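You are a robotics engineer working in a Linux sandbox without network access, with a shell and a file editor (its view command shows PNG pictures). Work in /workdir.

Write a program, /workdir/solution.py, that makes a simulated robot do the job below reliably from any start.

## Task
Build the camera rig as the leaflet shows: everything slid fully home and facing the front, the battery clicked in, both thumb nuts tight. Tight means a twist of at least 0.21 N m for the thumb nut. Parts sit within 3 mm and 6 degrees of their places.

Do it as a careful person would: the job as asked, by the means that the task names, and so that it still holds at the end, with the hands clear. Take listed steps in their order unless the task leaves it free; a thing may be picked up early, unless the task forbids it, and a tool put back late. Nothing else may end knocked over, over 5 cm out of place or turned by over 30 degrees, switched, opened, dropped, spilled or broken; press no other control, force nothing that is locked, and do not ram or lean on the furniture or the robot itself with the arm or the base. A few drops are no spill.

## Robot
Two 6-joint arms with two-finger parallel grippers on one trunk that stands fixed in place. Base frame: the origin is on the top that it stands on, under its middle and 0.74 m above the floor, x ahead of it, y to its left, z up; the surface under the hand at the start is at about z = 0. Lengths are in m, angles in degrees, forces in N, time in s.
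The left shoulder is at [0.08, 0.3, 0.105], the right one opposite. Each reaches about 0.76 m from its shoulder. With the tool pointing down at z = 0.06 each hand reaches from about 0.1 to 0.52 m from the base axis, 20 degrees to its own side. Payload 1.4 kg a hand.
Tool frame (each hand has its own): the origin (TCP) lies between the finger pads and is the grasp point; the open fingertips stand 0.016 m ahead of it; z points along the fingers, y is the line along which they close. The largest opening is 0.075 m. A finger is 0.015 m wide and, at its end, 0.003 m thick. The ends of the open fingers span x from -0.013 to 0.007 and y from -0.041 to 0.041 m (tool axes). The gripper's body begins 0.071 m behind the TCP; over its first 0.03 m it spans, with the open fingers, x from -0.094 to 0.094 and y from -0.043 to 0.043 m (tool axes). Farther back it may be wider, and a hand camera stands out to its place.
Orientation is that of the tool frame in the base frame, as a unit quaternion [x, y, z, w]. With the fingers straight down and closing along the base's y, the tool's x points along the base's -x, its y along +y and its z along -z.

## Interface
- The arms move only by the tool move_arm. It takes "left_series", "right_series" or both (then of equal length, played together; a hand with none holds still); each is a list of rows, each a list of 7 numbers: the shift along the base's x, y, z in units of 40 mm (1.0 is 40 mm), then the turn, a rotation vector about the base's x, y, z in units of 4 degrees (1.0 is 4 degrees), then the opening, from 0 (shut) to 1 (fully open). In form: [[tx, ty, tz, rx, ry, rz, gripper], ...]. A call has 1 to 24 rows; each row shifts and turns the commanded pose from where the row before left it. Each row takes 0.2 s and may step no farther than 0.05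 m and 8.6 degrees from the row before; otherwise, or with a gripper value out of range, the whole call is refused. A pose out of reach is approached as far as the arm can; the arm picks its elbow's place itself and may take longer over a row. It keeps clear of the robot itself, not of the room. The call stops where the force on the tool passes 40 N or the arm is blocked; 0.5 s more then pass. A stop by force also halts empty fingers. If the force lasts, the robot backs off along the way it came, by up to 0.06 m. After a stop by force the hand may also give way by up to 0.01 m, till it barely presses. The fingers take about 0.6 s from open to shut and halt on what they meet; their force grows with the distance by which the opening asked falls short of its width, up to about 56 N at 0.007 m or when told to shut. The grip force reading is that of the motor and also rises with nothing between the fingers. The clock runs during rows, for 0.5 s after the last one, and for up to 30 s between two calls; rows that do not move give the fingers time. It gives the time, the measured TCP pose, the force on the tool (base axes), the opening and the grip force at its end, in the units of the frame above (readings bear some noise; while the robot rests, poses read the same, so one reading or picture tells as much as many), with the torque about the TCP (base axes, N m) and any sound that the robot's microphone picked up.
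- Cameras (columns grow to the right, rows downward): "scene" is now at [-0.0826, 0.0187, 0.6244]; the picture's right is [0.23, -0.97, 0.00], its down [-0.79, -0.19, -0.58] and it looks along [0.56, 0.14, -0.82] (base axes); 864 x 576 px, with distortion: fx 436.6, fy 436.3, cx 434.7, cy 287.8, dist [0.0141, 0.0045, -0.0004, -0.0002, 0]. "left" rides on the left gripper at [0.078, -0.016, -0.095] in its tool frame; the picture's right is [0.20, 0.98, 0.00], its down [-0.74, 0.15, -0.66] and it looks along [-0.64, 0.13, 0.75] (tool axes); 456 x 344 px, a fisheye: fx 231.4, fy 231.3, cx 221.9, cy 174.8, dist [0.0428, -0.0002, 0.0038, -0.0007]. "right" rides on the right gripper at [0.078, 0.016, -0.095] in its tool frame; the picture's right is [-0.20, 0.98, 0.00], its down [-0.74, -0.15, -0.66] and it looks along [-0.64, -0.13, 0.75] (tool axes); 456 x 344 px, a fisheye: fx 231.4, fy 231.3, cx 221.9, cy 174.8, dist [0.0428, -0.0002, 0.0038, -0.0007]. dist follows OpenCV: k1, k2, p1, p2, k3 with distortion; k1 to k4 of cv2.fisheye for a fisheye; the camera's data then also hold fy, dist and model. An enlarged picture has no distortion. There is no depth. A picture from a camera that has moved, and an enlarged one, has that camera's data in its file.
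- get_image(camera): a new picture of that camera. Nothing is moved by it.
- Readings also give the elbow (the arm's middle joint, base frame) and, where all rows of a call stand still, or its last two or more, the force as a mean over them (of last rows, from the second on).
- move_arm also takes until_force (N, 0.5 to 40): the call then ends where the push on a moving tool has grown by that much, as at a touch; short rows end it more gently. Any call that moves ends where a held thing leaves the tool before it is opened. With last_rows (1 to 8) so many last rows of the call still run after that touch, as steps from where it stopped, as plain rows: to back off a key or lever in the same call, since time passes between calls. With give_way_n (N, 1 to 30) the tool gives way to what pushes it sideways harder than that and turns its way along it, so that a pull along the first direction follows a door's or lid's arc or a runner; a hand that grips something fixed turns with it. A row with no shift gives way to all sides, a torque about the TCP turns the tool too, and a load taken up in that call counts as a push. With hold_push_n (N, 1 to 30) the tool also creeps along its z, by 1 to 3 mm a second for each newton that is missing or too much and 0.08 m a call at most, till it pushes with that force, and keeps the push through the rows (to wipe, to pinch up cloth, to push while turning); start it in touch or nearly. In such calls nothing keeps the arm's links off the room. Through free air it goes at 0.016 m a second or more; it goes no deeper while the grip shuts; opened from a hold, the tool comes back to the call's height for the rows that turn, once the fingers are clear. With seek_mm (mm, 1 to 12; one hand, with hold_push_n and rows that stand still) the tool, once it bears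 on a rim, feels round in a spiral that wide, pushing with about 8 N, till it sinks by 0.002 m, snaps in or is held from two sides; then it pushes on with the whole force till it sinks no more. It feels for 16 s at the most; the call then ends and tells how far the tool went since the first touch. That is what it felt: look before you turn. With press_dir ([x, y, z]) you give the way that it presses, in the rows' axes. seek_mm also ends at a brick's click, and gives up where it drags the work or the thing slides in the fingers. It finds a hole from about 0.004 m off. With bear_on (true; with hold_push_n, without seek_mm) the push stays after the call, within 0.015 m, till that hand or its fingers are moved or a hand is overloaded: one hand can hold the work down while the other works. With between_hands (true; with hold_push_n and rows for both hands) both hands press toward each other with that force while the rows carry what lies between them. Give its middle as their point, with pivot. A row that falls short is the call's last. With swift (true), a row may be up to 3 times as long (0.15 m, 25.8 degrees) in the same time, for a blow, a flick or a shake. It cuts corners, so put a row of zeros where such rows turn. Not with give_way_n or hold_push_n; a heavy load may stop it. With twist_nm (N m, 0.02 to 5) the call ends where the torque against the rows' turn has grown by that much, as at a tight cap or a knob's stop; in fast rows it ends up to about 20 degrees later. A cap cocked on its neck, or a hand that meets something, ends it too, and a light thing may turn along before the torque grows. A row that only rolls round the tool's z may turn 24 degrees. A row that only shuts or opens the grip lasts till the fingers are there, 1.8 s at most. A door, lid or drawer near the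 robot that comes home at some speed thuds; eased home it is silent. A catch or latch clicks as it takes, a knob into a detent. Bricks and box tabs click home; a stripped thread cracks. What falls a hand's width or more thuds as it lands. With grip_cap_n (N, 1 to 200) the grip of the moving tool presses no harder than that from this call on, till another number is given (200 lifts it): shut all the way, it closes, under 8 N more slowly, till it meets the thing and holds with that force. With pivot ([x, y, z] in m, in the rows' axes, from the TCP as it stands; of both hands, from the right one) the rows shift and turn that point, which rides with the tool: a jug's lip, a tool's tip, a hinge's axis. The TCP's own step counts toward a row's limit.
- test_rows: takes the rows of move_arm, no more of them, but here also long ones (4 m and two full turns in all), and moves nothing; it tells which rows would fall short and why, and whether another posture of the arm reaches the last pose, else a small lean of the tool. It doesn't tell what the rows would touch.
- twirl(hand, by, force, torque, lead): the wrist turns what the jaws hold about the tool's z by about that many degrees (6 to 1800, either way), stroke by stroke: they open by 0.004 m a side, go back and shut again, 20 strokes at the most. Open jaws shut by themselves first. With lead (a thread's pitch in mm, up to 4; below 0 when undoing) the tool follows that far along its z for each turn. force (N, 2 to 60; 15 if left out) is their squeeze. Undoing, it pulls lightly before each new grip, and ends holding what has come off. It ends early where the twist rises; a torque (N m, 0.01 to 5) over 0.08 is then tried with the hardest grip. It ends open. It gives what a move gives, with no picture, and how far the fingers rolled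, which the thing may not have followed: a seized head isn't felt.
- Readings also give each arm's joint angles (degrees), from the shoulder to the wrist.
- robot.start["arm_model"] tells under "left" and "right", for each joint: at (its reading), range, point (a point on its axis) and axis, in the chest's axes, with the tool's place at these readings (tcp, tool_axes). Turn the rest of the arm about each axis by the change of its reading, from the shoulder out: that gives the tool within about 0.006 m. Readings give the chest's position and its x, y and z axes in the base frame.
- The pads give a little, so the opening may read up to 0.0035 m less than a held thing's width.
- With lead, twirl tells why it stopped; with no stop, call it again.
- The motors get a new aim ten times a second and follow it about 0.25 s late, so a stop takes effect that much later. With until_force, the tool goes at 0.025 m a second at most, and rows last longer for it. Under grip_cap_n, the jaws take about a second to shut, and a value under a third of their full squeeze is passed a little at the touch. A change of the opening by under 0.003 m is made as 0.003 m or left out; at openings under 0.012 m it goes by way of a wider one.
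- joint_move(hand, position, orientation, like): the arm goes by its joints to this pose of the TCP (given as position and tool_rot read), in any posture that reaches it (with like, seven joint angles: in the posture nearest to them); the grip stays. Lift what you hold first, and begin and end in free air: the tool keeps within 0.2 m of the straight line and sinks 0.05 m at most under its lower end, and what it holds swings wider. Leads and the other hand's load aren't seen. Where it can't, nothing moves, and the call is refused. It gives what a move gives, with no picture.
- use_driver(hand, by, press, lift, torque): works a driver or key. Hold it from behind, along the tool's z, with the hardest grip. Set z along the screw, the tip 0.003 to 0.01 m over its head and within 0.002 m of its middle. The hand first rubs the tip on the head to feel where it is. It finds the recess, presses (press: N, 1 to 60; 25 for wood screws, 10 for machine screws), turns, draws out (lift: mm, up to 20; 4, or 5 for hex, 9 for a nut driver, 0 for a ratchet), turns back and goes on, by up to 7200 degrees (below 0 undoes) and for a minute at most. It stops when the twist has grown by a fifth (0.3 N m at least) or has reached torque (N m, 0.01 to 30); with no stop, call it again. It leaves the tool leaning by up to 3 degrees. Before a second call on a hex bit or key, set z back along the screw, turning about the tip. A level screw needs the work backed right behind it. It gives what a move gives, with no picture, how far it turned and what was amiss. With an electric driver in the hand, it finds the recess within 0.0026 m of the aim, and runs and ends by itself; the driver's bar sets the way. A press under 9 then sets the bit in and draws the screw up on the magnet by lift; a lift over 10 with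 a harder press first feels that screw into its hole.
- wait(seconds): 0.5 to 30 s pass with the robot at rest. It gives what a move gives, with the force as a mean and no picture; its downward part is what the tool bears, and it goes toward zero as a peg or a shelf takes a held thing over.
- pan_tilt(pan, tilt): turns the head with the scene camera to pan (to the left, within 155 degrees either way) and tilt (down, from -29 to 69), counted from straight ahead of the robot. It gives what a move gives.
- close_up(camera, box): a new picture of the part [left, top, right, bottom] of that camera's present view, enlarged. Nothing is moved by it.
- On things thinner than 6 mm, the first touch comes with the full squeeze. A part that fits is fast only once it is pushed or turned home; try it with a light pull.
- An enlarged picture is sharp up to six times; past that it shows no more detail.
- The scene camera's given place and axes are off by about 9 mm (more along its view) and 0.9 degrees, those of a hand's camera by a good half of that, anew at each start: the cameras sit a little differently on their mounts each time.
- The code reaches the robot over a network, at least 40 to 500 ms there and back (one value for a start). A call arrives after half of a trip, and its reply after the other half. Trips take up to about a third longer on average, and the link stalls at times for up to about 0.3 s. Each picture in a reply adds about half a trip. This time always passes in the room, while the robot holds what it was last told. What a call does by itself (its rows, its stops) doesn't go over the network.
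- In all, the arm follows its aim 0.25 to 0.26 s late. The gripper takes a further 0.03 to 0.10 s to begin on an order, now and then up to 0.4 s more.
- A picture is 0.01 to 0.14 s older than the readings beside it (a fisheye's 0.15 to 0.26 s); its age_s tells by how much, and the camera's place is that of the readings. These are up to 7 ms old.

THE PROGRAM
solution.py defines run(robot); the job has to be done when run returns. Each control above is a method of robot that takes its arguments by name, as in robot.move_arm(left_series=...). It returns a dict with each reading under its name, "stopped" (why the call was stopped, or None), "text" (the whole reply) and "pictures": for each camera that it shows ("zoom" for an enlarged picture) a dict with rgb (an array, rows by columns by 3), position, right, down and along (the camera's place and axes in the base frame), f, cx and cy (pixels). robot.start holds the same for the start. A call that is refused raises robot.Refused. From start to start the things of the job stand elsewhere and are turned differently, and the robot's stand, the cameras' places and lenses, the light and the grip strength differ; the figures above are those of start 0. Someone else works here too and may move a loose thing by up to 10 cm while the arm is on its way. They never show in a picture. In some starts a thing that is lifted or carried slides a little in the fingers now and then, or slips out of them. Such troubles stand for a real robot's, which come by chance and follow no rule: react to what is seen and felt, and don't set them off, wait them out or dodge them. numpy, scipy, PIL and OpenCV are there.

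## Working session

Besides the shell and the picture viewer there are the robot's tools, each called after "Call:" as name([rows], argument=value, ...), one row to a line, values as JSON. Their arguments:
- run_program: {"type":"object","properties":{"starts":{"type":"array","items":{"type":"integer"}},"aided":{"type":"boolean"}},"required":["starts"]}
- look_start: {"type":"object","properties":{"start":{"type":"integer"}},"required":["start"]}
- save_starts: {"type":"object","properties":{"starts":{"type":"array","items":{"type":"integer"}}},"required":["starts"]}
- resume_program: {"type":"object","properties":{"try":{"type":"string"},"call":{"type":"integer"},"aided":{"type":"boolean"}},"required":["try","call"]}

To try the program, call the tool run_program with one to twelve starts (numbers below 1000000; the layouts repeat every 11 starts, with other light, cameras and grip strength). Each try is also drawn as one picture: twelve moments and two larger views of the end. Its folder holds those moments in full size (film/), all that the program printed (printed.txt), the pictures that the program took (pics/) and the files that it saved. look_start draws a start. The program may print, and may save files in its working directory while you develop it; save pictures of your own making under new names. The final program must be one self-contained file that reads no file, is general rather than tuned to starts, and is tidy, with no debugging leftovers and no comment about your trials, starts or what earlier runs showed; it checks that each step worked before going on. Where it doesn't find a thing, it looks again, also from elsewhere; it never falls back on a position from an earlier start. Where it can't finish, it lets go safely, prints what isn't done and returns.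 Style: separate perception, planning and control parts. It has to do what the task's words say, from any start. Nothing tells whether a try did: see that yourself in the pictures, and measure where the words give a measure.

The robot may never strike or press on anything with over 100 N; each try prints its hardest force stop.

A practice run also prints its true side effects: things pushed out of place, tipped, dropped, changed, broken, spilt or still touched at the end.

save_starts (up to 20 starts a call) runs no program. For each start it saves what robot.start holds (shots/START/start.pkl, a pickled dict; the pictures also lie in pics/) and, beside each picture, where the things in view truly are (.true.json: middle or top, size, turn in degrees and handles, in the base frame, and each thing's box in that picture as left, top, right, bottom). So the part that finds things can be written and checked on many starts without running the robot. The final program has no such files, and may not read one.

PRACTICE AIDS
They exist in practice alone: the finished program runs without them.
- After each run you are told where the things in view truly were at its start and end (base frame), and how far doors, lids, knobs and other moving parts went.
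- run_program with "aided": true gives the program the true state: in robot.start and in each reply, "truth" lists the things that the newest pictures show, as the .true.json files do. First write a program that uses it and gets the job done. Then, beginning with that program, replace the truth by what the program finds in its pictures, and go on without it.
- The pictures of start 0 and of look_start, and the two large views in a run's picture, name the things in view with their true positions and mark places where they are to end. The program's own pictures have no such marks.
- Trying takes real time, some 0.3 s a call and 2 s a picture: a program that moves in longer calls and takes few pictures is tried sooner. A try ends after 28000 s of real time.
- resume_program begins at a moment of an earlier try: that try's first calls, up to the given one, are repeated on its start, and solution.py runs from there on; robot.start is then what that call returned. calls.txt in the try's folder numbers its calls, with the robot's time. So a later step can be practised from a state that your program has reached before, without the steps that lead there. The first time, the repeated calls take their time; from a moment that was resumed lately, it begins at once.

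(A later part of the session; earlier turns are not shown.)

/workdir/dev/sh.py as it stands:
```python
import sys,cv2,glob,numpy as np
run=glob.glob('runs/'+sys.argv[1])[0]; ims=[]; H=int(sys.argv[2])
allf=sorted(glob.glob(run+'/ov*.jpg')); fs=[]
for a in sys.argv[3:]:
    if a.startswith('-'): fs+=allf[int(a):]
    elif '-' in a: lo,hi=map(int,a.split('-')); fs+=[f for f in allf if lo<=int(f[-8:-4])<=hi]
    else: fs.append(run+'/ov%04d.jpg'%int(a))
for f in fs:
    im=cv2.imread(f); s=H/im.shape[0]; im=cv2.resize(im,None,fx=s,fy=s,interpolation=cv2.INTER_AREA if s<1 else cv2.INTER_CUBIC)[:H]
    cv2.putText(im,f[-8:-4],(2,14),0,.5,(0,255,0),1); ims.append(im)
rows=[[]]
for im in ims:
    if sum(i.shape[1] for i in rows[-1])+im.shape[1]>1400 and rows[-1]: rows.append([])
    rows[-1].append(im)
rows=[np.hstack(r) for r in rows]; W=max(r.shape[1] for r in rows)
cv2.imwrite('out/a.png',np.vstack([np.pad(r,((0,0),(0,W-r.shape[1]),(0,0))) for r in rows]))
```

```bash
cd /workdir; cat > dev/lg.sh <<'E'
#!/bin/bash
for r in runs/$1*; do echo $r; grep -vE "  see.*[^D]$|SAVED|in hand|doubt|at grasp|width|trim \[" $r/log.txt | sed -E "s/'size.*'yaw'/'yaw'/; s/, 'foot_top_z//; s/'name': //g" | cut -c1-170; done
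E
chmod +x dev/lg.sh; dev/lg.sh 014
```

```text
runs/014_start9
39 ===== battery
39 leg battery [('l', (0, 0, 37.5), False, 20, 0.1), ('l', (0, 0, 37.5), False, 19, 0.6)]
56 hover [0.2 0.9 32.8 0.3 -0.0 0.2] F [-0.1 -0.4  1.1]
58 trimmed [0.3 0.1 29.7 -0.3 -0.1 0.1] F [ 0.8 -0.6 -0.5]
59 peck [0.0 0.7 19.4 -0.4 -0.0 -0.1] F [-0.2  4.4  1.9]
60 in [-0.3 0.5 10.8 0.9 0.3 -0.1] F [-1.   1.6  6.3]
61 push 9 [-0.1 -0.2 10.4 0.8 0.2 -0.1] F [-1.2  4.   8.9]
62 relaxed [-0.3 0.4 10.9 1.0 0.3 -0.0] F [ 0.1 -5.9 -2.5]
63 push 13 [0.0 -1.5 9.2 0.5 0.2 -0.0] F [ 0.3  0.2 10.1]
64 relaxed [-0.2 0.4 10.6 0.9 0.2 0.1] F [-1.2  2.1  3.4]
65 push 17 [1.0 -2.8 8.0 0.1 -0.1 0.0] F [-0.5  0.7 13.6]
66 relaxed [0.8 0.5 10.0 0.8 -0.0 -0.0] F [ 1.  -2.9 -0.8]
67 push 22 [1.3 -4.7 5.5 -0.9 -0.2 0.2] F [-0.3  2.4 19.8]
68 relaxed [0.9 -0.1 8.8 0.3 -0.1 0.3] F [-0.5 -0.1  1.1]
69 push 28 [1.6 -5.6 1.3 -1.7 -0.4 0.3] F [-0.7  1.2 22. ]
70 relaxed [1.2 -0.1 8.3 -0.0 -0.2 0.3] F [ 0.7 -3.2  0.6]
74 free [0.1 0.1 8.5 1.0 -1.4 -0.1] F [ 1.2 -3.7 -3.8]
74 truth {'camera battery', 'centre': [0.382, 0.069, 0.113], 'yaw': -133.0, 'tilt': 0': [0.0, 0.164]}
74 ===== hood
74 leg grip [('l', (0, 0, 48), False, 50, 0.5), ('l', (0, 0, 48), False, 50, 0.5)]
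90 put [-1.3 -0.5 0.2 -0.2 0.0 0.1]
93 leg hood [('l', (0, 0, 38), False, 60, 1.9), ('l', (0, 0, 38), False, 59, 0.7)]
115 hover [1.9 -20.0 -2.9 -0.5 -0.3 0.2] F [-0.3 -2.6 -1.1]
118 trimmed [0.3 -17.2 0.9 0.3 0.1 0.2] F [-1.   1.3 -1.2]
119 peck [-0.1 -10.8 0.7 -0.0 0.1 -0.0] F [ 1.1 -2.8 -2.5]
120 in [-0.1 -0.3 0.2 -0.4 -0.1 -0.1] F [ 1.  -7.   1.2]
124 free [0.2 -1.3 -0.6 0.3 -0.3 0.1] F [-0.3  2.5  0.4]
124 truth {'lens hood', 'centre': [0.362, 0.126, 0.079], 'yaw': -133.0, 'tilt': 0': [0.0, 0.164]}
124 ===== left grip
124 leg grip [('l', (0, 0, 65), False, 29, 0.3), ('l', (0, 0, 65), False, 29, 0.7)]
142 hover [1.2 -0.9 126.5 -0.3 -0.2 0.0] F [-0.1  3.   2. ]
144 trimmed [-0.2 0.2 126.4 0.0 -0.1 0.0] F [-1.8  3.4  2.9]
145 peck [0.4 -1.0 118.8 -0.2 -0.2 -0.0] F [-1.3  3.1  2.4]
147 in [0.3 -0.1 0.9 -0.4 -0.1 0.1] F [-1.1  0.6  3.5]
148 push 2 [0.8 -0.3 0.4 -0.5 -0.1 0.3] F [-1. -1.  2.]
149 relaxed [0.3 -0.1 0.8 -0.5 0.1 0.3] F [ 0.6 -2.6 -2. ]
150 push 4 [1.5 -1.6 0.4 -0.8 -0.2 0.3] F [ 0.  -1.6  0.7]
151 relaxed [0.6 -1.0 0.8 -0.8 0.1 0.2] F [-0.1 -1.5 -0.8]
152 push 6 [2.1 -2.1 0.1 -1.0 -0.3 0.1] F [-0.9  2.3  3.1]
153 relaxed [0.9 -1.2 1.6 -0.8 -0.0 0.2] F [ 0.  -3.3 -3.1]
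157 free [0.5 -0.3 0.8 -0.1 -0.5 0.2] F [ 0.3 -1.  -2.2]
157 truth {'wooden grip', 'centre': [0.472, 0.165, 0.088], 'yaw': -133.0, 'tilt': 0': [0.0, 0.164]}
157 ===== right grip
157 leg grip [('l', (0, 0, 65), False, 30, 0.3), ('l', (0, 0, 65), False, 29, 0.4)]
175 hover [0.7 1.0 127.2 0.0 0.0 -0.1] F [-0.3  3.5  3. ]
178 trimmed [-0.3 -0.5 125.8 -0.1 0.1 -0.1] F [ 0.1 -1.1 -2.9]
179 peck [0.3 -1.5 117.9 -0.1 -0.1 -0.1] F [0.2 4.6 2.5]
181 in [0.2 -0.7 0.2 0.1 0.0 -0.1] F [-1.3  0.1  4.4]
185 free [0.3 0.4 0.1 -0.4 0.3 -0.1] F [ 0.8 -0.2 -1.8]
185 truth {'wooden grip', 'centre': [0.329, 0.012, 0.088], 'yaw': -133.0, 'tilt': 0': [0.0, 0.164]}
185 ===== top bar
185 leg bar [('l', (45, -16, 7.5), False, 20, 1.1), ('l', (45, -16, 7.5), False, 19, 0.4)]
199      see l stand 1.39 19mm [0.0 -0.2 -0.2 -0.0 -0.0 0.1] BAD
202      see l stand 0.00 0mm [0.0 0.0 0.0 0.0 0.0 0.0] BAD
203 hover [-0.9 1.0 29.9 -0.5 -0.0 0.3] F [-1.1  4.6  0.8]
206 trimmed [-0.5 -0.3 29.8 -0.6 -0.1 0.4] F [ 0.4  0.2 -2.8]
207 peck [-0.9 0.0 21.9 -0.3 0.1 -0.2] F [-0.7  4.2  1.2]
208 in [-0.7 0.5 0.5 0.3 0.0 0.0] F [0.  3.3 0.9]
212 free [-0.7 0.2 0.7 0.1 0.3 0.1] F [ 0.5  0.2 -1.8]
212 truth {'top bar', 'centre': [0.394, 0.096, 0.144], 'yaw': -133.0, 'tilt': 0': [0.0, 0.164]}
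```

```bash
cd /workdir; python3 dev/sh.py 014_start9 400 54 55 73 74; python3 - <<'E'
import cv2,numpy as np
l=cv2.imread('out/leaf.png'); a=cv2.imread('out/a.png')
c=[cv2.resize(l[400:700,740:1040],(450,450),interpolation=cv2.INTER_CUBIC),cv2.resize(l[440:740,1190:1490],(450,450),interpolation=cv2.INTER_CUBIC),cv2.resize(l[560:680,200:320],(450,450),interpolation=cv2.INTER_CUBIC)]
c=np.hstack(c); W=max(c.shape[1],a.shape[1])
cv2.imwrite('out/a.png',np.vstack([np.pad(x,((0,0),(0,W-x.shape[1]),(0,0))) for x in (a,c)]))
E
```

```text
[ WARN:0@0.008] global loadsave.cpp:275 findDecoder imread_('runs/014_start9/ov0054.jpg'): can't open/read file: check file path/integrity
Traceback (most recent call last):
  File "/workdir/dev/sh.py", line 9, in <module>
    im=cv2.imread(f); s=H/im.shape[0]; im=cv2.resize(im,None,fx=s,fy=s,interpolation=cv2.INTER_AREA if s<1 else cv2.INTER_CUBIC)[:H]
                          ^^^^^^^^
AttributeError: 'NoneType' object has no attribute 'shape'
```

View /workdir/out/a.png

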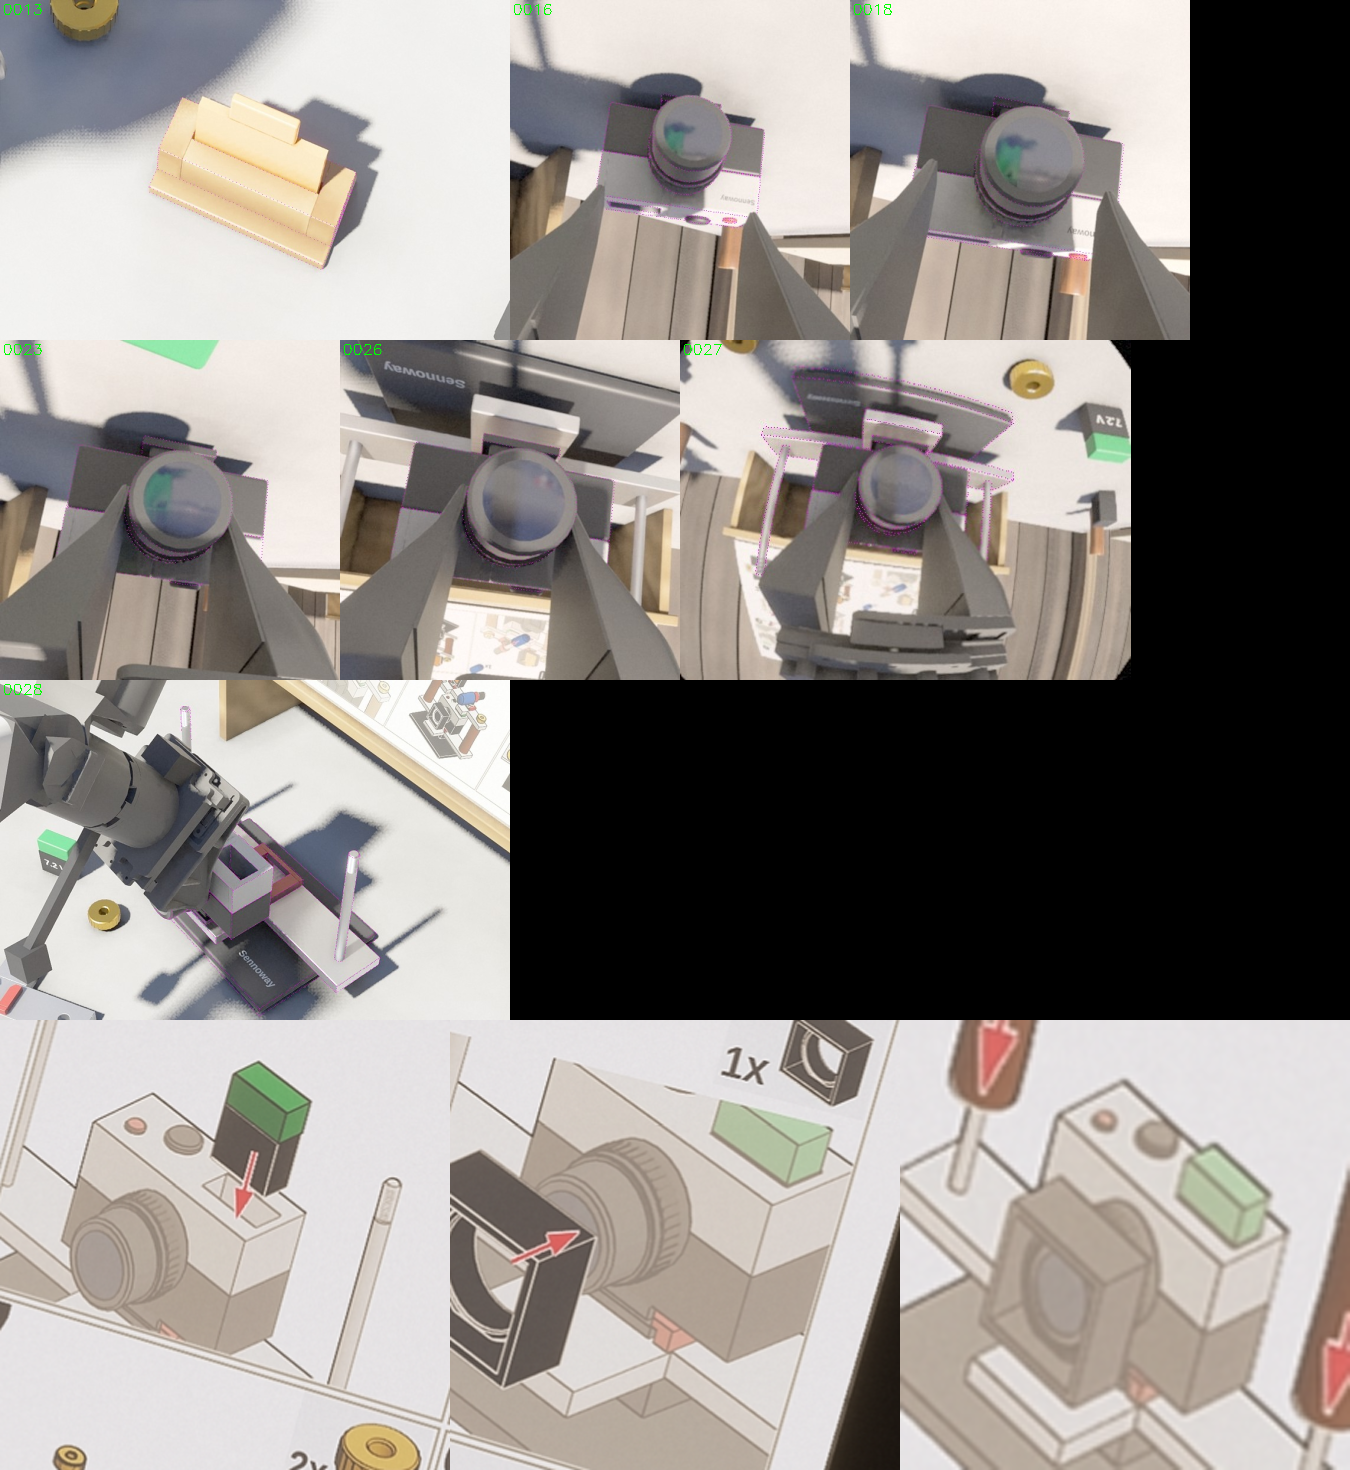

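```bash
cd /workdir; ls; wc -l src/*.py dev/*.py; ls runs | tail -20
```

```text
dev
out
pics
runs
shots
solution.py
src
start0
   187 src/a_geometry.py
   234 src/b_solids.py
   114 src/c_models.py
   239 src/d_vision.py
   196 src/e_belief.py
   206 src/f_world.py
   138 src/g_paths.py
   345 src/h_grasps.py
   179 src/i_control.py
   180 src/j_skills.py
    22 dev/a1.py
    32 dev/a2.py
    10 dev/a3.py
     9 dev/a4.py
    12 dev/a5.py
    13 dev/a6.py
     8 dev/a7.py
    15 dev/a8.py
     8 dev/build.py
    20 dev/cal1.py
    13 dev/data.py
    12 dev/e1.py
    25 dev/env.py
    26 dev/exp1.py
    13 dev/exp2.py
    27 dev/exp3.py
    32 dev/exp4.py
    19 dev/exp5.py
    16 dev/exp6.py
    15 dev/g1.py
    75 dev/hooks.py
    17 dev/k0.py
    14 dev/k1.py
    10 dev/k2.py
    18 dev/leaf.py
    16 dev/m1.py
    21 dev/m2.py
    24 dev/m3.py
    27 dev/mini.py
    44 dev/mini2.py
    20 dev/obs.py
    12 dev/ov.py
    31 dev/p1.py
    28 dev/p2.py
    10 dev/q.py
    15 dev/rect.py
    16 dev/s1.py
    13 dev/s2.py
    16 dev/sh.py
    84 dev/shapes.py
     7 dev/show.py
    20 dev/stitch.py
     9 dev/t1.py
    13 dev/t2.py
    43 dev/tune.py
     8 dev/v1.py
     9 dev/v2.py
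    22 dev/v3.py
    14 dev/v4.py
    12 dev/v5.py
    64 dev/v6.py
    17 dev/v7.py
  3114 total
006_start14
006_start16
006_start19
006_start20
006_start21
007_start12
008_start12
008_start14
008_start15
008_start17
008_start19
009_start12
010_start12
010_start23
011_start0
011_start3
012_start3
013_start3
013_start9
014_start9
```

```bash
cd /workdir; cat src/a_geometry.py src/b_solids.py src/c_models.py
```

```text
"""Builds the camera rig of the leaflet with a two-armed robot."""
import itertools
import math
from typing import NamedTuple

import cv2
import numpy as np
from scipy import ndimage
from scipy.spatial import ConvexHull
from scipy.spatial.transform import Rotation

# =====================================================================================
# Geometry and kinematics
# =====================================================================================

MM = 1e-3
DEG = math.pi / 180
X, Y, Z = np.eye(3)
HANDS = ("left", "right")


def unit(v):
    v = np.asarray(v, float)
    return v / (np.linalg.norm(v, axis=-1, keepdims=True) + 1e-12)


def rot(vector):
    """Rotation matrix of a rotation vector."""
    return cv2.Rodrigues(np.asarray(vector, float).reshape(3, 1))[0]


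def rotvec(matrix):
    return Rotation.from_matrix(matrix).as_rotvec()


def pose(position=(0, 0, 0), rotation=None):
    T = np.eye(4)
    T[:3, 3] = position
    if rotation is not None:
        T[:3, :3] = rotation
    return T


def shift(x=0.0, y=0.0, z=0.0):
    return pose((x, y, z))


def turn(axis, angle):
    return pose(rotation=rot(np.asarray(axis, float) * angle))


def flat_pose(x, y, yaw, z=0.0):
    return pose((x, y, z), rot(Z * yaw))


def yaw_of(T):
    return math.atan2(T[1, 0], T[0, 0])


def inv(T):
    return pose(-T[:3, :3].T @ T[:3, 3], T[:3, :3].T)


def apply(T, points):
    return np.asarray(points, float) @ T[:3, :3].T + T[:3, 3]


def twist_pose(twist):
    """Pose of a small motion given as shift and rotation vector."""
    return pose(twist[:3], rot(twist[3:]))


def pose_twist(T):
    return np.concatenate([T[:3, 3], rotvec(T[:3, :3])])


def pose_gap(A, B):
    """Distance and angle between two poses."""
    return np.linalg.norm(A[:3, 3] - B[:3, 3]), np.linalg.norm(rotvec(A[:3, :3].T @ B[:3, :3]))


def blend(A, B, share):
    return pose(A[:3, 3] + share * (B[:3, 3] - A[:3, 3]),
                rot(share * rotvec(B[:3, :3] @ A[:3, :3].T)) @ A[:3, :3])


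def wrap(angle):
    return (angle + math.pi) % (2 * math.pi) - math.pi


class Kinematics:
    """One arm. Its joints: swing, shoulder, elbow, wrist pitch, wrist yaw, roll (radians)."""

    UPPER = 0.264
    FORE = (0.245, 0.060)
    WRIST = 0.074
    TOOL = np.array([0.044, 0.0, 0.1663])
    SHOULDER_OUT = 0.02
    SHOULDER_HEIGHT = 0.105
    LIMB_RADII = np.array([0.05, 0.045, 0.05, 0.04, 0.04, 0.036])

    def __init__(self, hand, model):
        self.sign = -1.0 if hand == "left" else 1.0
        self.base = np.array([model["point"][0][0], model["point"][0][1], 0.0])
        ends = [self.from_reading(end) for end in np.array(model["range"], float).T]
        self.low, self.high = np.minimum(*ends), np.maximum(*ends)

    def from_reading(self, angles):
        a = np.asarray(angles, float)
        return DEG * np.array([self.sign * a[0], a[1], a[3], a[4], self.sign * (90 - a[5]), self.sign * a[6]])

    def to_reading(self, q):
        a = np.asarray(q) / DEG
        return [self.sign * a[0], a[1], 0.0, a[2], a[3], 90 - self.sign * a[4], self.sign * a[5]]

    def chain(self, q):
        """Joint points (..., 6, 3), joint axes (..., 6, 3) and tool pose (..., 4, 4)."""
        q = np.asarray(q, float)
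        c, s = np.cos(q[..., 0]), np.sin(q[..., 0])
        out = np.stack([c, s, 0 * c], -1)
        side = np.stack([-s, c, 0 * c], -1)
        up = np.zeros_like(out) + Z

        def pitched(angle):
            return np.sin(angle)[..., None] * out + np.cos(angle)[..., None] * up

        def mix(angle, a, b):
            return np.cos(angle)[..., None] * a + np.sin(angle)[..., None] * b

        fore = q[..., 1] + q[..., 2]
        hand = fore + q[..., 3]
        base = np.zeros_like(out) + self.base
        shoulder = base + self.SHOULDER_OUT * out + self.SHOULDER_HEIGHT * up
        elbow = shoulder + self.UPPER * pitched(q[..., 1])
        wrist = elbow + self.FORE[0] * pitched(fore) + self.FORE[1] * pitched(fore - math.pi / 2)
        ahead, over = pitched(hand), pitched(hand - math.pi / 2)
        centre = wrist + self.WRIST * ahead
        z = mix(q[..., 4], ahead, side)
        across = mix(q[..., 4], side, -ahead)
        x, y = mix(q[..., 5], -over, across), mix(q[..., 5], across, over)
        T = np.zeros(q.shape[:-1] + (4, 4))
        T[..., :3, 0], T[..., :3, 1], T[..., :3, 2] = x, y, z
        T[..., :3, 3] = centre + self.TOOL[0] * x + self.TOOL[2] * z
        T[..., 3, 3] = 1
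        return (np.stack([base, shoulder, elbow, wrist, centre, centre], -2),
                np.stack([up, side, side, side, over, z], -2), T)

    def tool(self, q):
        return self.chain(q)[2]

    def limbs(self, q):
        """The links as rods: their ends (..., 6, 2, 3). LIMB_RADII holds their radii."""
        points, axes, _ = self.chain(q)
        base, shoulder, elbow, wrist, centre = np.moveaxis(points[..., :5, :], -2, 0)
        length, rise = self.FORE
        across = (rise * (wrist - elbow) + length * np.cross(wrist - elbow, axes[..., 2, :])) / (length ** 2 + rise ** 2)
        crank, housing = elbow + rise * across, centre + 0.06 * axes[..., 4, :]
        ends = (base, shoulder), (shoulder, elbow), (elbow, crank), (crank, wrist), (wrist, housing), (housing, centre)
        return np.stack([np.stack(pair, -2) for pair in ends], -3)

    def jacobian(self, q):
        """Shift of the TCP and turn of the tool, in base axes, per radian of each joint."""
        points, axes, T = self.chain(q)
        return np.vstack([np.cross(axes, T[:3, 3] - points).T, axes.T])

    def solve(self, T):
        """Joint angles for tool poses (..., 4, 4), and how far (radians) they stay inside their ranges."""
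        x, z = T[..., :3, 0], T[..., :3, 2]
        centre = T[..., :3, 3] - self.TOOL[0] * x - self.TOOL[2] * z - self.base
        swing = np.arctan2(centre[..., 1], centre[..., 0])
        out = np.stack([np.cos(swing), np.sin(swing), 0 * swing], -1)
        side = np.stack([-np.sin(swing), np.cos(swing), 0 * swing], -1)
        yaw = np.arcsin(np.clip((z * side).sum(-1), -1, 1))
        hand = (np.arctan2((z * out).sum(-1), z[..., 2]) + math.pi / 4) % (2 * math.pi) - math.pi / 4
        ahead = np.sin(hand)[..., None] * out + np.cos(hand)[..., None] * Z
        over = np.cross(ahead, side)
        roll = np.arctan2((x * np.cross(over, z)).sum(-1), -(x * over).sum(-1))
        wrist = centre - self.WRIST * ahead
        r, h = (wrist * out).sum(-1) - self.SHOULDER_OUT, wrist[..., 2] - self.SHOULDER_HEIGHT
        fore, crank = math.hypot(*self.FORE), math.atan2(self.FORE[1], self.FORE[0])
        cosine = (r * r + h * h - self.UPPER ** 2 - fore ** 2) / (2 * self.UPPER * fore)
        bend = np.arccos(np.clip(cosine, -1, 1))
        shoulder = np.arctan2(r, h) - np.arctan2(fore * np.sin(bend), self.UPPER + fore * np.cos(bend))
        elbow = bend + crank
        q = np.stack([swing, shoulder, elbow, wrap(hand - shoulder - elbow), yaw, roll], -1)
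        room = np.minimum(q - self.low, self.high - q).min(-1)
        return q, np.minimum(room, np.where(cosine < 1, bend / 2.5, 1 - cosine))


# =====================================================================================
# Solids: the shapes that the parts are modelled from
# =====================================================================================

class Block:
    """The convex hull of some corners (mm), with a colour and rounded edges."""

    def __init__(self, corners, colour, bevel=0.4, drawn=True):
        self.corners = np.asarray(corners, float) * MM
        self.colour, self.bevel, self.drawn = colour, bevel * MM, drawn
        planes = ConvexHull(self.corners).equations
        self.planes = planes[np.unique(planes.round(5) + 0.0, axis=0, return_index=True)[1]]

    def distance(self, points):
        return (points @ self.planes[:, :3].T + self.planes[:, 3]).max(-1)

    def edges(self, step):
        """Points on the edges with their tangents and the normals of both faces."""
        on = np.abs(self.corners @ self.planes[:, :3].T + self.planes[:, 3]) < 1e-6
        for a, b in itertools.combinations(range(len(self.planes)), 2):
            ends = self.corners[on[:, a] & on[:, b]]
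            if len(ends) < 2 or self.planes[a, :3] @ self.planes[b, :3] > 0.95:
                continue
            tangent = unit(np.cross(self.planes[a, :3], self.planes[b, :3]))
            first, last = ends[np.argmin(ends @ tangent)], ends[np.argmax(ends @ tangent)]
            count = max(1, int(np.linalg.norm(last - first) / step + 0.01))
            points = first + ((np.arange(count) + 0.5) / count)[:, None] * (last - first)
            yield points, tangent, self.planes[a, :3], self.planes[b, :3]

    def faces(self, step):
        spans = [np.arange(a, b + step, step) for a, b in zip(self.corners.min(0), self.corners.max(0))]
        grid = np.stack(np.meshgrid(*spans), -1).reshape(-1, 3)
        for plane in self.planes:
            height = grid @ plane[:3] + plane[3]
            points = (grid - height[:, None] * plane[:3])[np.abs(height) < 0.55 * step]
            yield points[self.distance(points) < 1e-6]


class Drum:
    """A cylinder or tube (mm) between two points on its axis."""

    def __init__(self, start, end, radius, colour, bore=0.0, bevel=0.4, drawn=True):
        self.start, self.end = np.asarray(start, float) * MM, np.asarray(end, float) * MM
        self.radius, self.bore, self.bevel = radius * MM, bore * MM, bevel * MM
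        self.colour, self.drawn = colour, drawn
        self.axis, self.length = unit(self.end - self.start), np.linalg.norm(self.end - self.start)
        self.u = unit(np.cross(self.axis, X if abs(self.axis[0]) < 0.9 else Y))
        self.v = np.cross(self.axis, self.u)
        ring = self.ring(12)[0] * self.radius * 1.03
        self.corners = np.vstack([self.start + ring, self.end + ring])

    def ring(self, count):
        angle = (np.arange(count)[:, None] + 0.5) * 2 * math.pi / count
        return np.cos(angle) * self.u + np.sin(angle) * self.v, np.cos(angle) * self.v - np.sin(angle) * self.u

    def distance(self, points):
        along = (points - self.start) @ self.axis
        radial = np.linalg.norm(points - self.start - along[..., None] * self.axis, axis=-1)
        beyond, aside = np.maximum(-along, along - self.length), radial - self.radius
        return np.where((beyond > 0) & (aside > 0), np.hypot(beyond, aside), np.maximum(beyond, aside))

    def edges(self, step):
        for radius, outward in ((self.radius, 1), (self.bore, -1)):
            if radius > 0:
                normals, tangents = self.ring(max(10, int(2 * math.pi * radius / step)))
                yield self.start + radius * normals, tangents, outward * normals, -self.axis
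                yield self.end + radius * normals, tangents, outward * normals, self.axis

    def faces(self, step):
        for along in np.arange(step, self.length, step):
            yield self.start + along * self.axis + self.radius * self.ring(int(7 * self.radius / step) + 3)[0]
        for radius, end in itertools.product(np.arange(self.bore, self.radius, step), (self.start, self.end)):
            yield end + radius * self.ring(int(7 * radius / step) + 1)[0]

    def flanks(self, eye, step):
        """Points on the two straight outlines that the drum shows to an eye, and their normals."""
        toward = eye - self.start
        toward = toward - (toward @ self.axis) * self.axis
        share = self.radius / np.linalg.norm(toward)
        if share >= 1:
            return np.zeros((0, 3)), np.zeros((0, 3))
        toward = unit(toward)
        sides = share * toward + np.outer([-1, 1], math.sqrt(1 - share ** 2) * np.cross(self.axis, toward))
        count = max(1, int(self.length / step + 0.01))
        line = self.start + ((np.arange(count) + 0.5) / count * self.length)[:, None] * self.axis
        normals = np.repeat(sides, count, 0)
        return np.tile(line, (2, 1)) + self.radius * normals, normals

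    def cast(self, eye, rays):
        """Distances to the first hits of rays from one eye, and the normals there."""
        o = eye - self.start
        oa, ra = o @ self.axis, rays @ self.axis
        op, rp = o - oa * self.axis, rays - ra[:, None] * self.axis
        a, b = (rp * rp).sum(1) + 1e-12, rp @ op
        ra = np.where(np.abs(ra) < 1e-9, 1e-9, ra)
        ends = np.stack([-oa / ra, (self.length - oa) / ra])

        def crossing(radius):
            square = b * b - a * (op @ op - radius ** 2)
            root = np.sqrt(np.maximum(square, 0))
            return np.where(square > 0, (-b - root) / a, np.inf), (-b + root) / a

        enter, leave = crossing(self.radius)
        on_end = ends.min(0) > enter
        t, leave = np.maximum(enter, ends.min(0)), np.minimum(leave, ends.max(0))
        sign = np.ones(len(rays))
        if self.bore > 0:
            hole_in, hole_out = crossing(self.bore)
            inside = (t > hole_in) & (t < hole_out)
            t, on_end, sign = np.where(inside, hole_out, t), on_end & ~inside, np.where(inside, -1, 1)
        hit = (t < leave) & (t > 0)
        radial = sign[:, None] * unit(op + np.where(hit, t, 0)[:, None] * rp)
        return np.where(hit, t, np.inf), np.where(on_end[:, None], -np.sign(ra)[:, None] * self.axis, radial)


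def box(x, y, z, colour, bevel=0.4, drawn=True):
    """A block from its spans in mm; a single number stands for plus and minus that much."""
    spans = [(-s, s) if np.isscalar(s) else s for s in (x, y, z)]
    return Block(list(itertools.product(*spans)), colour, bevel, drawn)


def slab(outline, z, colour, bevel=0.4, drawn=True):
    """An upright prism on a convex outline."""
    return Block([(x, y, h) for x, y in outline for h in z], colour, bevel, drawn)


class Model:
    """A rigid thing made of solids."""

    STEP = 1.5 * MM

    def __init__(self, solids):
        self.blocks = [s for s in solids if isinstance(s, Block)]
        self.drums = [s for s in solids if isinstance(s, Drum)]
        self.solids = self.blocks + self.drums
        self.colours = np.array([s.colour for s in self.solids], float)
        self.corners = np.vstack([s.corners for s in self.solids])
        self.low, self.high = self.corners.min(0), self.corners.max(0)
        self.centre = (self.low + self.high) / 2
        self.radius = np.linalg.norm(self.corners - self.centre, axis=1).max()
        self.planes = np.zeros((max([len(b.planes) for b in self.blocks] + [1]), len(self.blocks), 4), np.float32)
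        for i, block in enumerate(self.blocks):
            self.planes[:, i] = np.resize(block.planes, (len(self.planes), 4))
        self._creases, self._skins = None, {}

    def distance(self, points):
        """A lower bound of the distance of points from the model; negative inside."""
        found = [drum.distance(points) for drum in self.drums]
        if self.blocks:
            heights = self.planes[..., :3] @ points.T.astype(np.float32) + self.planes[..., 3:]
            found.append(heights.max(0).min(0))
        return np.maximum(np.min(found, axis=0), self.box_distance(points))

    def box_distance(self, points):
        outside = np.abs(points - self.centre) - (self.high - self.low) / 2
        return np.linalg.norm(np.maximum(outside, 0), axis=-1) + np.minimum(outside.max(-1), 0)

    def skin(self, step):
        """Points all over the surface, about a step apart, in compact groups of 16."""
        if step not in self._skins:
            points = np.vstack([block.corners for block in self.blocks]
                               + [edge[0] for solid in self.solids for edge in solid.edges(step)]
                               + [face for solid in self.solids for face in solid.faces(step)])
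            points = points[self.distance(points) > -0.1 * MM]
            todo, groups = [points[np.unique(np.floor(points / (0.8 * step)), axis=0, return_index=True)[1]]], []
            while todo:
                group = todo.pop()
                if len(group) <= 16:
                    groups.append(np.resize(group, (16, 3)))
                else:
                    order = np.argsort(group[:, np.ptp(group, axis=0).argmax()])
                    todo += np.split(group[order], [16 * ((len(group) + 15) // 32)])
            self._skins[step] = np.array(groups)
        return self._skins[step]

    def creases(self):
        if self._creases is None:
            rows = [np.zeros((0, 13))]
            for solid in self.solids:
                for points, *vectors in solid.edges(self.STEP) if solid.drawn else ():
                    rows.append(np.hstack([points] + [np.broadcast_to(v, points.shape) for v in vectors]
                                          + [np.full((len(points), 1), solid.bevel)]))
            self._creases = np.vstack(rows)
        return self._creases

    def outline(self, eye):
        """Points where an eye may see an edge: on the sharp shape, on the rounded one, and their tangents."""
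        rows = self.creases()
        points, tangents, one, two, bevel = rows[:, :3], rows[:, 3:6], rows[:, 6:9], rows[:, 9:12], rows[:, 12:]
        sight = eye - points
        sees_one, sees_two = (sight * one).sum(1) > 0, (sight * two).sum(1) > 0
        middle = unit(one + two)
        grazing = unit(np.cross(tangents, sight))
        grazing *= np.sign((grazing * middle).sum(1))[:, None]
        core = points - bevel * middle / np.maximum((middle * one).sum(1), 0.5)[:, None]
        rounded = core + bevel * np.where((sees_one & sees_two)[:, None], middle, grazing)
        keep = sees_one | sees_two
        found = [(points[keep], rounded[keep], tangents[keep])]
        for drum in self.drums:
            if drum.drawn:
                flank = drum.flanks(eye, self.STEP)[0]
                found.append((flank, flank, np.broadcast_to(drum.axis, flank.shape)))
        return [np.vstack(column) for column in zip(*found)]

    def cast(self, eye, rays):
        """First hits of rays from one eye: distances, normals and the solids' numbers."""
        t, normals, which = np.full(len(rays), np.inf), np.zeros((len(rays), 3)), np.zeros(len(rays), int)
        toward = self.centre - eye
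        near = np.flatnonzero(toward @ toward - np.maximum(rays @ toward, 0) ** 2 < self.radius ** 2)
        if not len(near):
            return t, normals, which
        rays, every = rays[near], np.arange(len(near))
        if self.blocks:
            slope = self.planes[..., :3] @ rays.T.astype(np.float32)
            slope[np.abs(slope) < 1e-9] = 1e-9
            cross = -(self.planes[..., :3] @ eye + self.planes[..., 3]).astype(np.float32)[..., None] / slope
            entering = np.where(slope < 0, cross, -np.inf)
            enter, leave = entering.max(0), np.where(slope > 0, cross, np.inf).min(0)
            enter[(enter >= leave) | (enter <= 0)] = np.inf
            block = enter.argmin(0)
            t[near], which[near] = enter[block, every], block
            normals[near] = self.planes[entering[:, block, every].argmax(0), block, :3]
        for i, drum in enumerate(self.drums):
            toward = (drum.start + drum.end) / 2 - eye
            close = toward @ toward - (rays @ toward) ** 2 < drum.radius ** 2 + drum.length ** 2 / 4
            if close.any():
                hit, normal = drum.cast(eye, rays[close])
                first = hit < t[near[close]] + 1e-5
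                index = near[close][first & np.isfinite(hit)]
                first &= np.isfinite(hit)
                t[index], normals[index], which[index] = hit[first], normal[first], len(self.blocks) + i
        return t, normals, which


# =====================================================================================
# The things of the job. Lengths in mm; x is to the right, -y the front, z = 0 the foot
# =====================================================================================

TABLE_COLOUR = (205, 200, 200)
DARK, SLATE, GREY, WHITE = (62, 62, 64), (100, 100, 104), (175, 172, 175), (215, 215, 220)
RED, GREEN, BLUE, ORANGE = (215, 70, 62), (75, 190, 110), (105, 150, 210), (235, 160, 65)
WOOD, BRASS, PINE, STEEL = (190, 115, 65), (185, 145, 45), (205, 155, 95), (120, 117, 115)
SIDES = (-1, 1)


def span(side, a, b):
    return sorted((side * a, side * b))


def shoe(x, z, half, gap, slot, front, stop, back, height, lip):
    """A red slide-in shoe that is open to the front."""
    solids = [box((x - half, x + half), (stop, back), (z, z + height), RED)]
    for side in SIDES:
        rail = ((half, front), (half, stop), (gap, stop), (gap, front + 3.5), (gap + 3.5, front))
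        solids += [slab([(x + side * a, b) for a, b in rail], (z + lip, z + height), RED),
                   box(sorted((x + side * slot, x + side * half)), (front, stop), (z, z + lip), RED)]
    return solids


def shoe_foot(y):
    """The foot and locking wheel under the light and the microphone."""
    outline = [(i * a, y + j * b) for a, b in ((10, 8.5), (8, 10.5)) for i in SIDES for j in SIDES]
    return [slab(outline, (0, 3.3), GREY, 0.3), Drum((0, y, 3.3), (0, y, 9), 5.5, DARK, drawn=False),
            Drum((0, y, 9), (0, y, 14), 11, DARK, drawn=False)]


def make_models():
    """Each thing's shape; the undrawn solids hide and collide but give no edges."""
    stand = [box(90, 65, (0, 11.5), DARK, 1.5), box(125, (-15.5, 32.1), (31, 40), GREY, 0.7),
             box(28.2, (-63.3, -15.5), (31, 40), GREY, 0.7), Drum((0, 5, 11), (0, 5, 31), 16, DARK, drawn=False),
             *shoe(0, 40, 27.6, 15.7, 20.5, -16.5, 27.2, 32.1, 8.2, 4.5),
             *[Drum((side * 105, 5, 40), (side * 105, 5, 164), 4, GREY, bevel=0.7) for side in SIDES]]
    bar = [box(125, (-5, 27), (0, 12), GREY, 0.5)]
    for side in SIDES:
        bar += [box(span(side, 29.5, 60.5), (-27, -5), (0, 12), GREY, 0.5),
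                Drum((side * 105, 11, -0.02), (side * 105, 11, 12.02), 4.7, STEEL, bevel=0),
                *shoe(side * 45, 12, 15.5, 6.7, 11.5, 0, 22.3, 26.2, 6.2, 4)]
    camera = [box(50, (-4, 36), (10, 42), DARK, 1), box((-50, 10.5), (-4, 36), (42, 69.5), WHITE, 1),
              box((45.1, 50), (-4, 36), (42, 69.5), WHITE, 0.5), box((10.5, 45.1), (-4, 7.6), (42, 69.5), WHITE, 0.5),
              box((10.5, 45.1), (24.3, 36), (42, 69.5), WHITE, 0.5), box(35.5, (36, 36.6), (16, 59.7), DARK, 0),
              Drum((0, -39, 39.5), (0, -22, 39.5), 20, SLATE, bevel=1),
              Drum((0, -22, 39.5), (0, -4, 39.5), 22.1, DARK, bevel=1),
              Drum((-16.3, 22.4, 69.5), (-16.3, 22.4, 71), 9, DARK), Drum((-36.2, 9.7, 69.5), (-36.2, 9.7, 71.3), 4.5, RED),
              box(19.2, (-6, 38), (0, 4.2), DARK, 0.5), box(14, (-4, 36), (4.2, 10), DARK, drawn=False)]
    hood = [*[box(span(side, 24.7, 28), 15, (0, 50), DARK) for side in SIDES],
            box(24.7, 15, (0, 3.3), DARK), box(24.7, 15, (46.7, 50), DARK),
            Drum((0, -1.2, 25), (0, 14.5, 25), 23.5, DARK, bore=20.2)]
    light = [box(29, (-4.8, 13.5), (16, 59.6), DARK, 1.5), box(23, (-5.1, -4.8), (21, 57), (225, 215, 180), 0),
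             box(29, (-13.5, -4.8), (16, 20.3), DARK), *shoe_foot(1.7)]
    for side in SIDES:
        light += [box(span(side, 25.4, 29), (-13.5, -4.8), (20.3, 59), DARK),
                  box(span(side, 21, 25.4), (-13.5, -9.6), (20.3, 59), DARK)]
    microphone = [Drum((0, -42, 34), (0, -1.7, 34), 9.1, GREY, bevel=1), Drum((0, -1.7, 34), (0, 14.5, 34), 13.5, RED, bevel=1),
                  Drum((0, 14.5, 34), (0, 42, 34), 10.2, SLATE, bevel=1), box(5, (1, 11), (14, 22), RED, drawn=False),
                  *shoe_foot(5.8)]
    holder = [box(36, 20, (0, 4.2), PINE, 0.7)]
    for side in SIDES:
        holder += [box(36, span(side, 2.6, 12), (4.2, 22), PINE, 0.7), box(span(side, 26, 36), 2.6, (4.2, 22), PINE, 0.7)]
    plates = []
    for side in SIDES:
        outline = ((-35, 300), (35, 300), (35, 205.3), (30, 200.3), (-30, 200.3), (-35, 205.3))
        plates += [slab([(60 + x, side * y) for x, y in outline], (-1, 0.1), STEEL, 0),
                   Drum((60, side * 300, 0), (60, side * 300, 160), 46, STEEL, drawn=False),
                   *[Drum((x, side * y, -1), (x, side * y, 0.11), 2.8, TABLE_COLOUR, bevel=0)
                     for x in (40, 80) for y in (210, 250)]]
    board = [(x, y + 0.81 * back, z - 0.59 * back) for x in (-210, 210) for y, z in ((-96.5, 140), (96.5, 405)) for back in (0, 4)]
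    easel = [Block(board, WHITE, 0), box(220, (-110, 110), (122, 138), PINE, 1),
             *[box(span(side, 200, 215), (-100, 110), (0, 122), PINE, 1) for side in SIDES],
             Block([(x, y, z) for x in (-210, 210) for y, z in ((-92, 138), (100, 400), (110, 138))], GREY, drawn=False)]
    shapes = dict(
        stand=stand, bar=bar, camera=camera, hood=hood, light=light, microphone=microphone, holder=holder,
        plates=plates, easel=easel,
        windshield=[Drum((0, -18, 15.5), (0, 26, 15.5), 15.7, BLUE, bore=9.5, bevel=1.5),
                    Drum((0, -26, 15.5), (0, -18, 15.5), 12, BLUE, bevel=4, drawn=False)],
        filter=[box(25, 2.1, (0, 44), ORANGE), box(13, 2.1, (44, 58), ORANGE, 0.7)],
        battery=[box(17, 8, (0, 28.6), DARK, 0.7), box(17, 8, (28.6, 43), GREEN, 1.2)],
        grip=[Drum((0, 0, 0), (0, 0, 95), 14.5, WOOD, bore=4.8, bevel=1.4)],
        nut=[Drum((0, 0, 6), (0, 0, 15), 14.2, BRASS, bore=4, bevel=1.2), Drum((0, 0, 0), (0, 0, 6), 8.5, BRASS, bore=4)])
    return {name: Model(solids) for name, solids in shapes.items()}


def make_finger(side):
    """A finger in the tool's axes; its tip touches the plane y = 0."""
    def section(z, back, thick):
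        front, inner = 7 + 1.5 * (16 - z) / 66, -0.2 + 2.6 * (16 - z) / 66
        return [(x, side * y, z) for x in (front, back) for y in (inner, thick)]

    tip, bend, kink = section(16, -3.5, 3.1), section(2, -18.1, 5.4), section(-11, -28.2, 7.5)
    middle, root, plate = section(-35, -46.9, 17.3), section(-50, -62, 23.4), section(-70, -96, 24)
    return Model([Block(tip + bend + kink, STEEL, 0), Block(kink + middle, STEEL, 0),
                  Block(middle + root, STEEL, drawn=False), Block(section(-50, -96, 24) + plate, STEEL, drawn=False)])


def make_palm(hand):
    """The gripper's body and its camera, in the tool's axes."""
    y = -17 if hand == "left" else 17
    return Model([box((-96, 7), 43, (-91, -62), STEEL, drawn=False), box((-96, -70), 16, (-116, -88), STEEL, drawn=False),
                  Drum((-44, 0, -88), (-44, 0, -196), 30, STEEL, drawn=False),
                  Drum((-20, y / 2, -120), (80, y, -108), 7, STEEL, drawn=False),
                  Drum((85, y - 15, -106), (85, y + 15, -106), 17, STEEL, drawn=False)])


MODELS = make_models()
FINGERS = [make_finger(side) for side in SIDES]
PALMS = {hand: make_palm(hand) for hand in HANDS}
POLE = Model([Drum((0, 0, 0), (0, 0, 45), 52, STEEL, drawn=False), Drum((0, 0, 0), (0, 0, 560), 28, STEEL, drawn=False)])
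```

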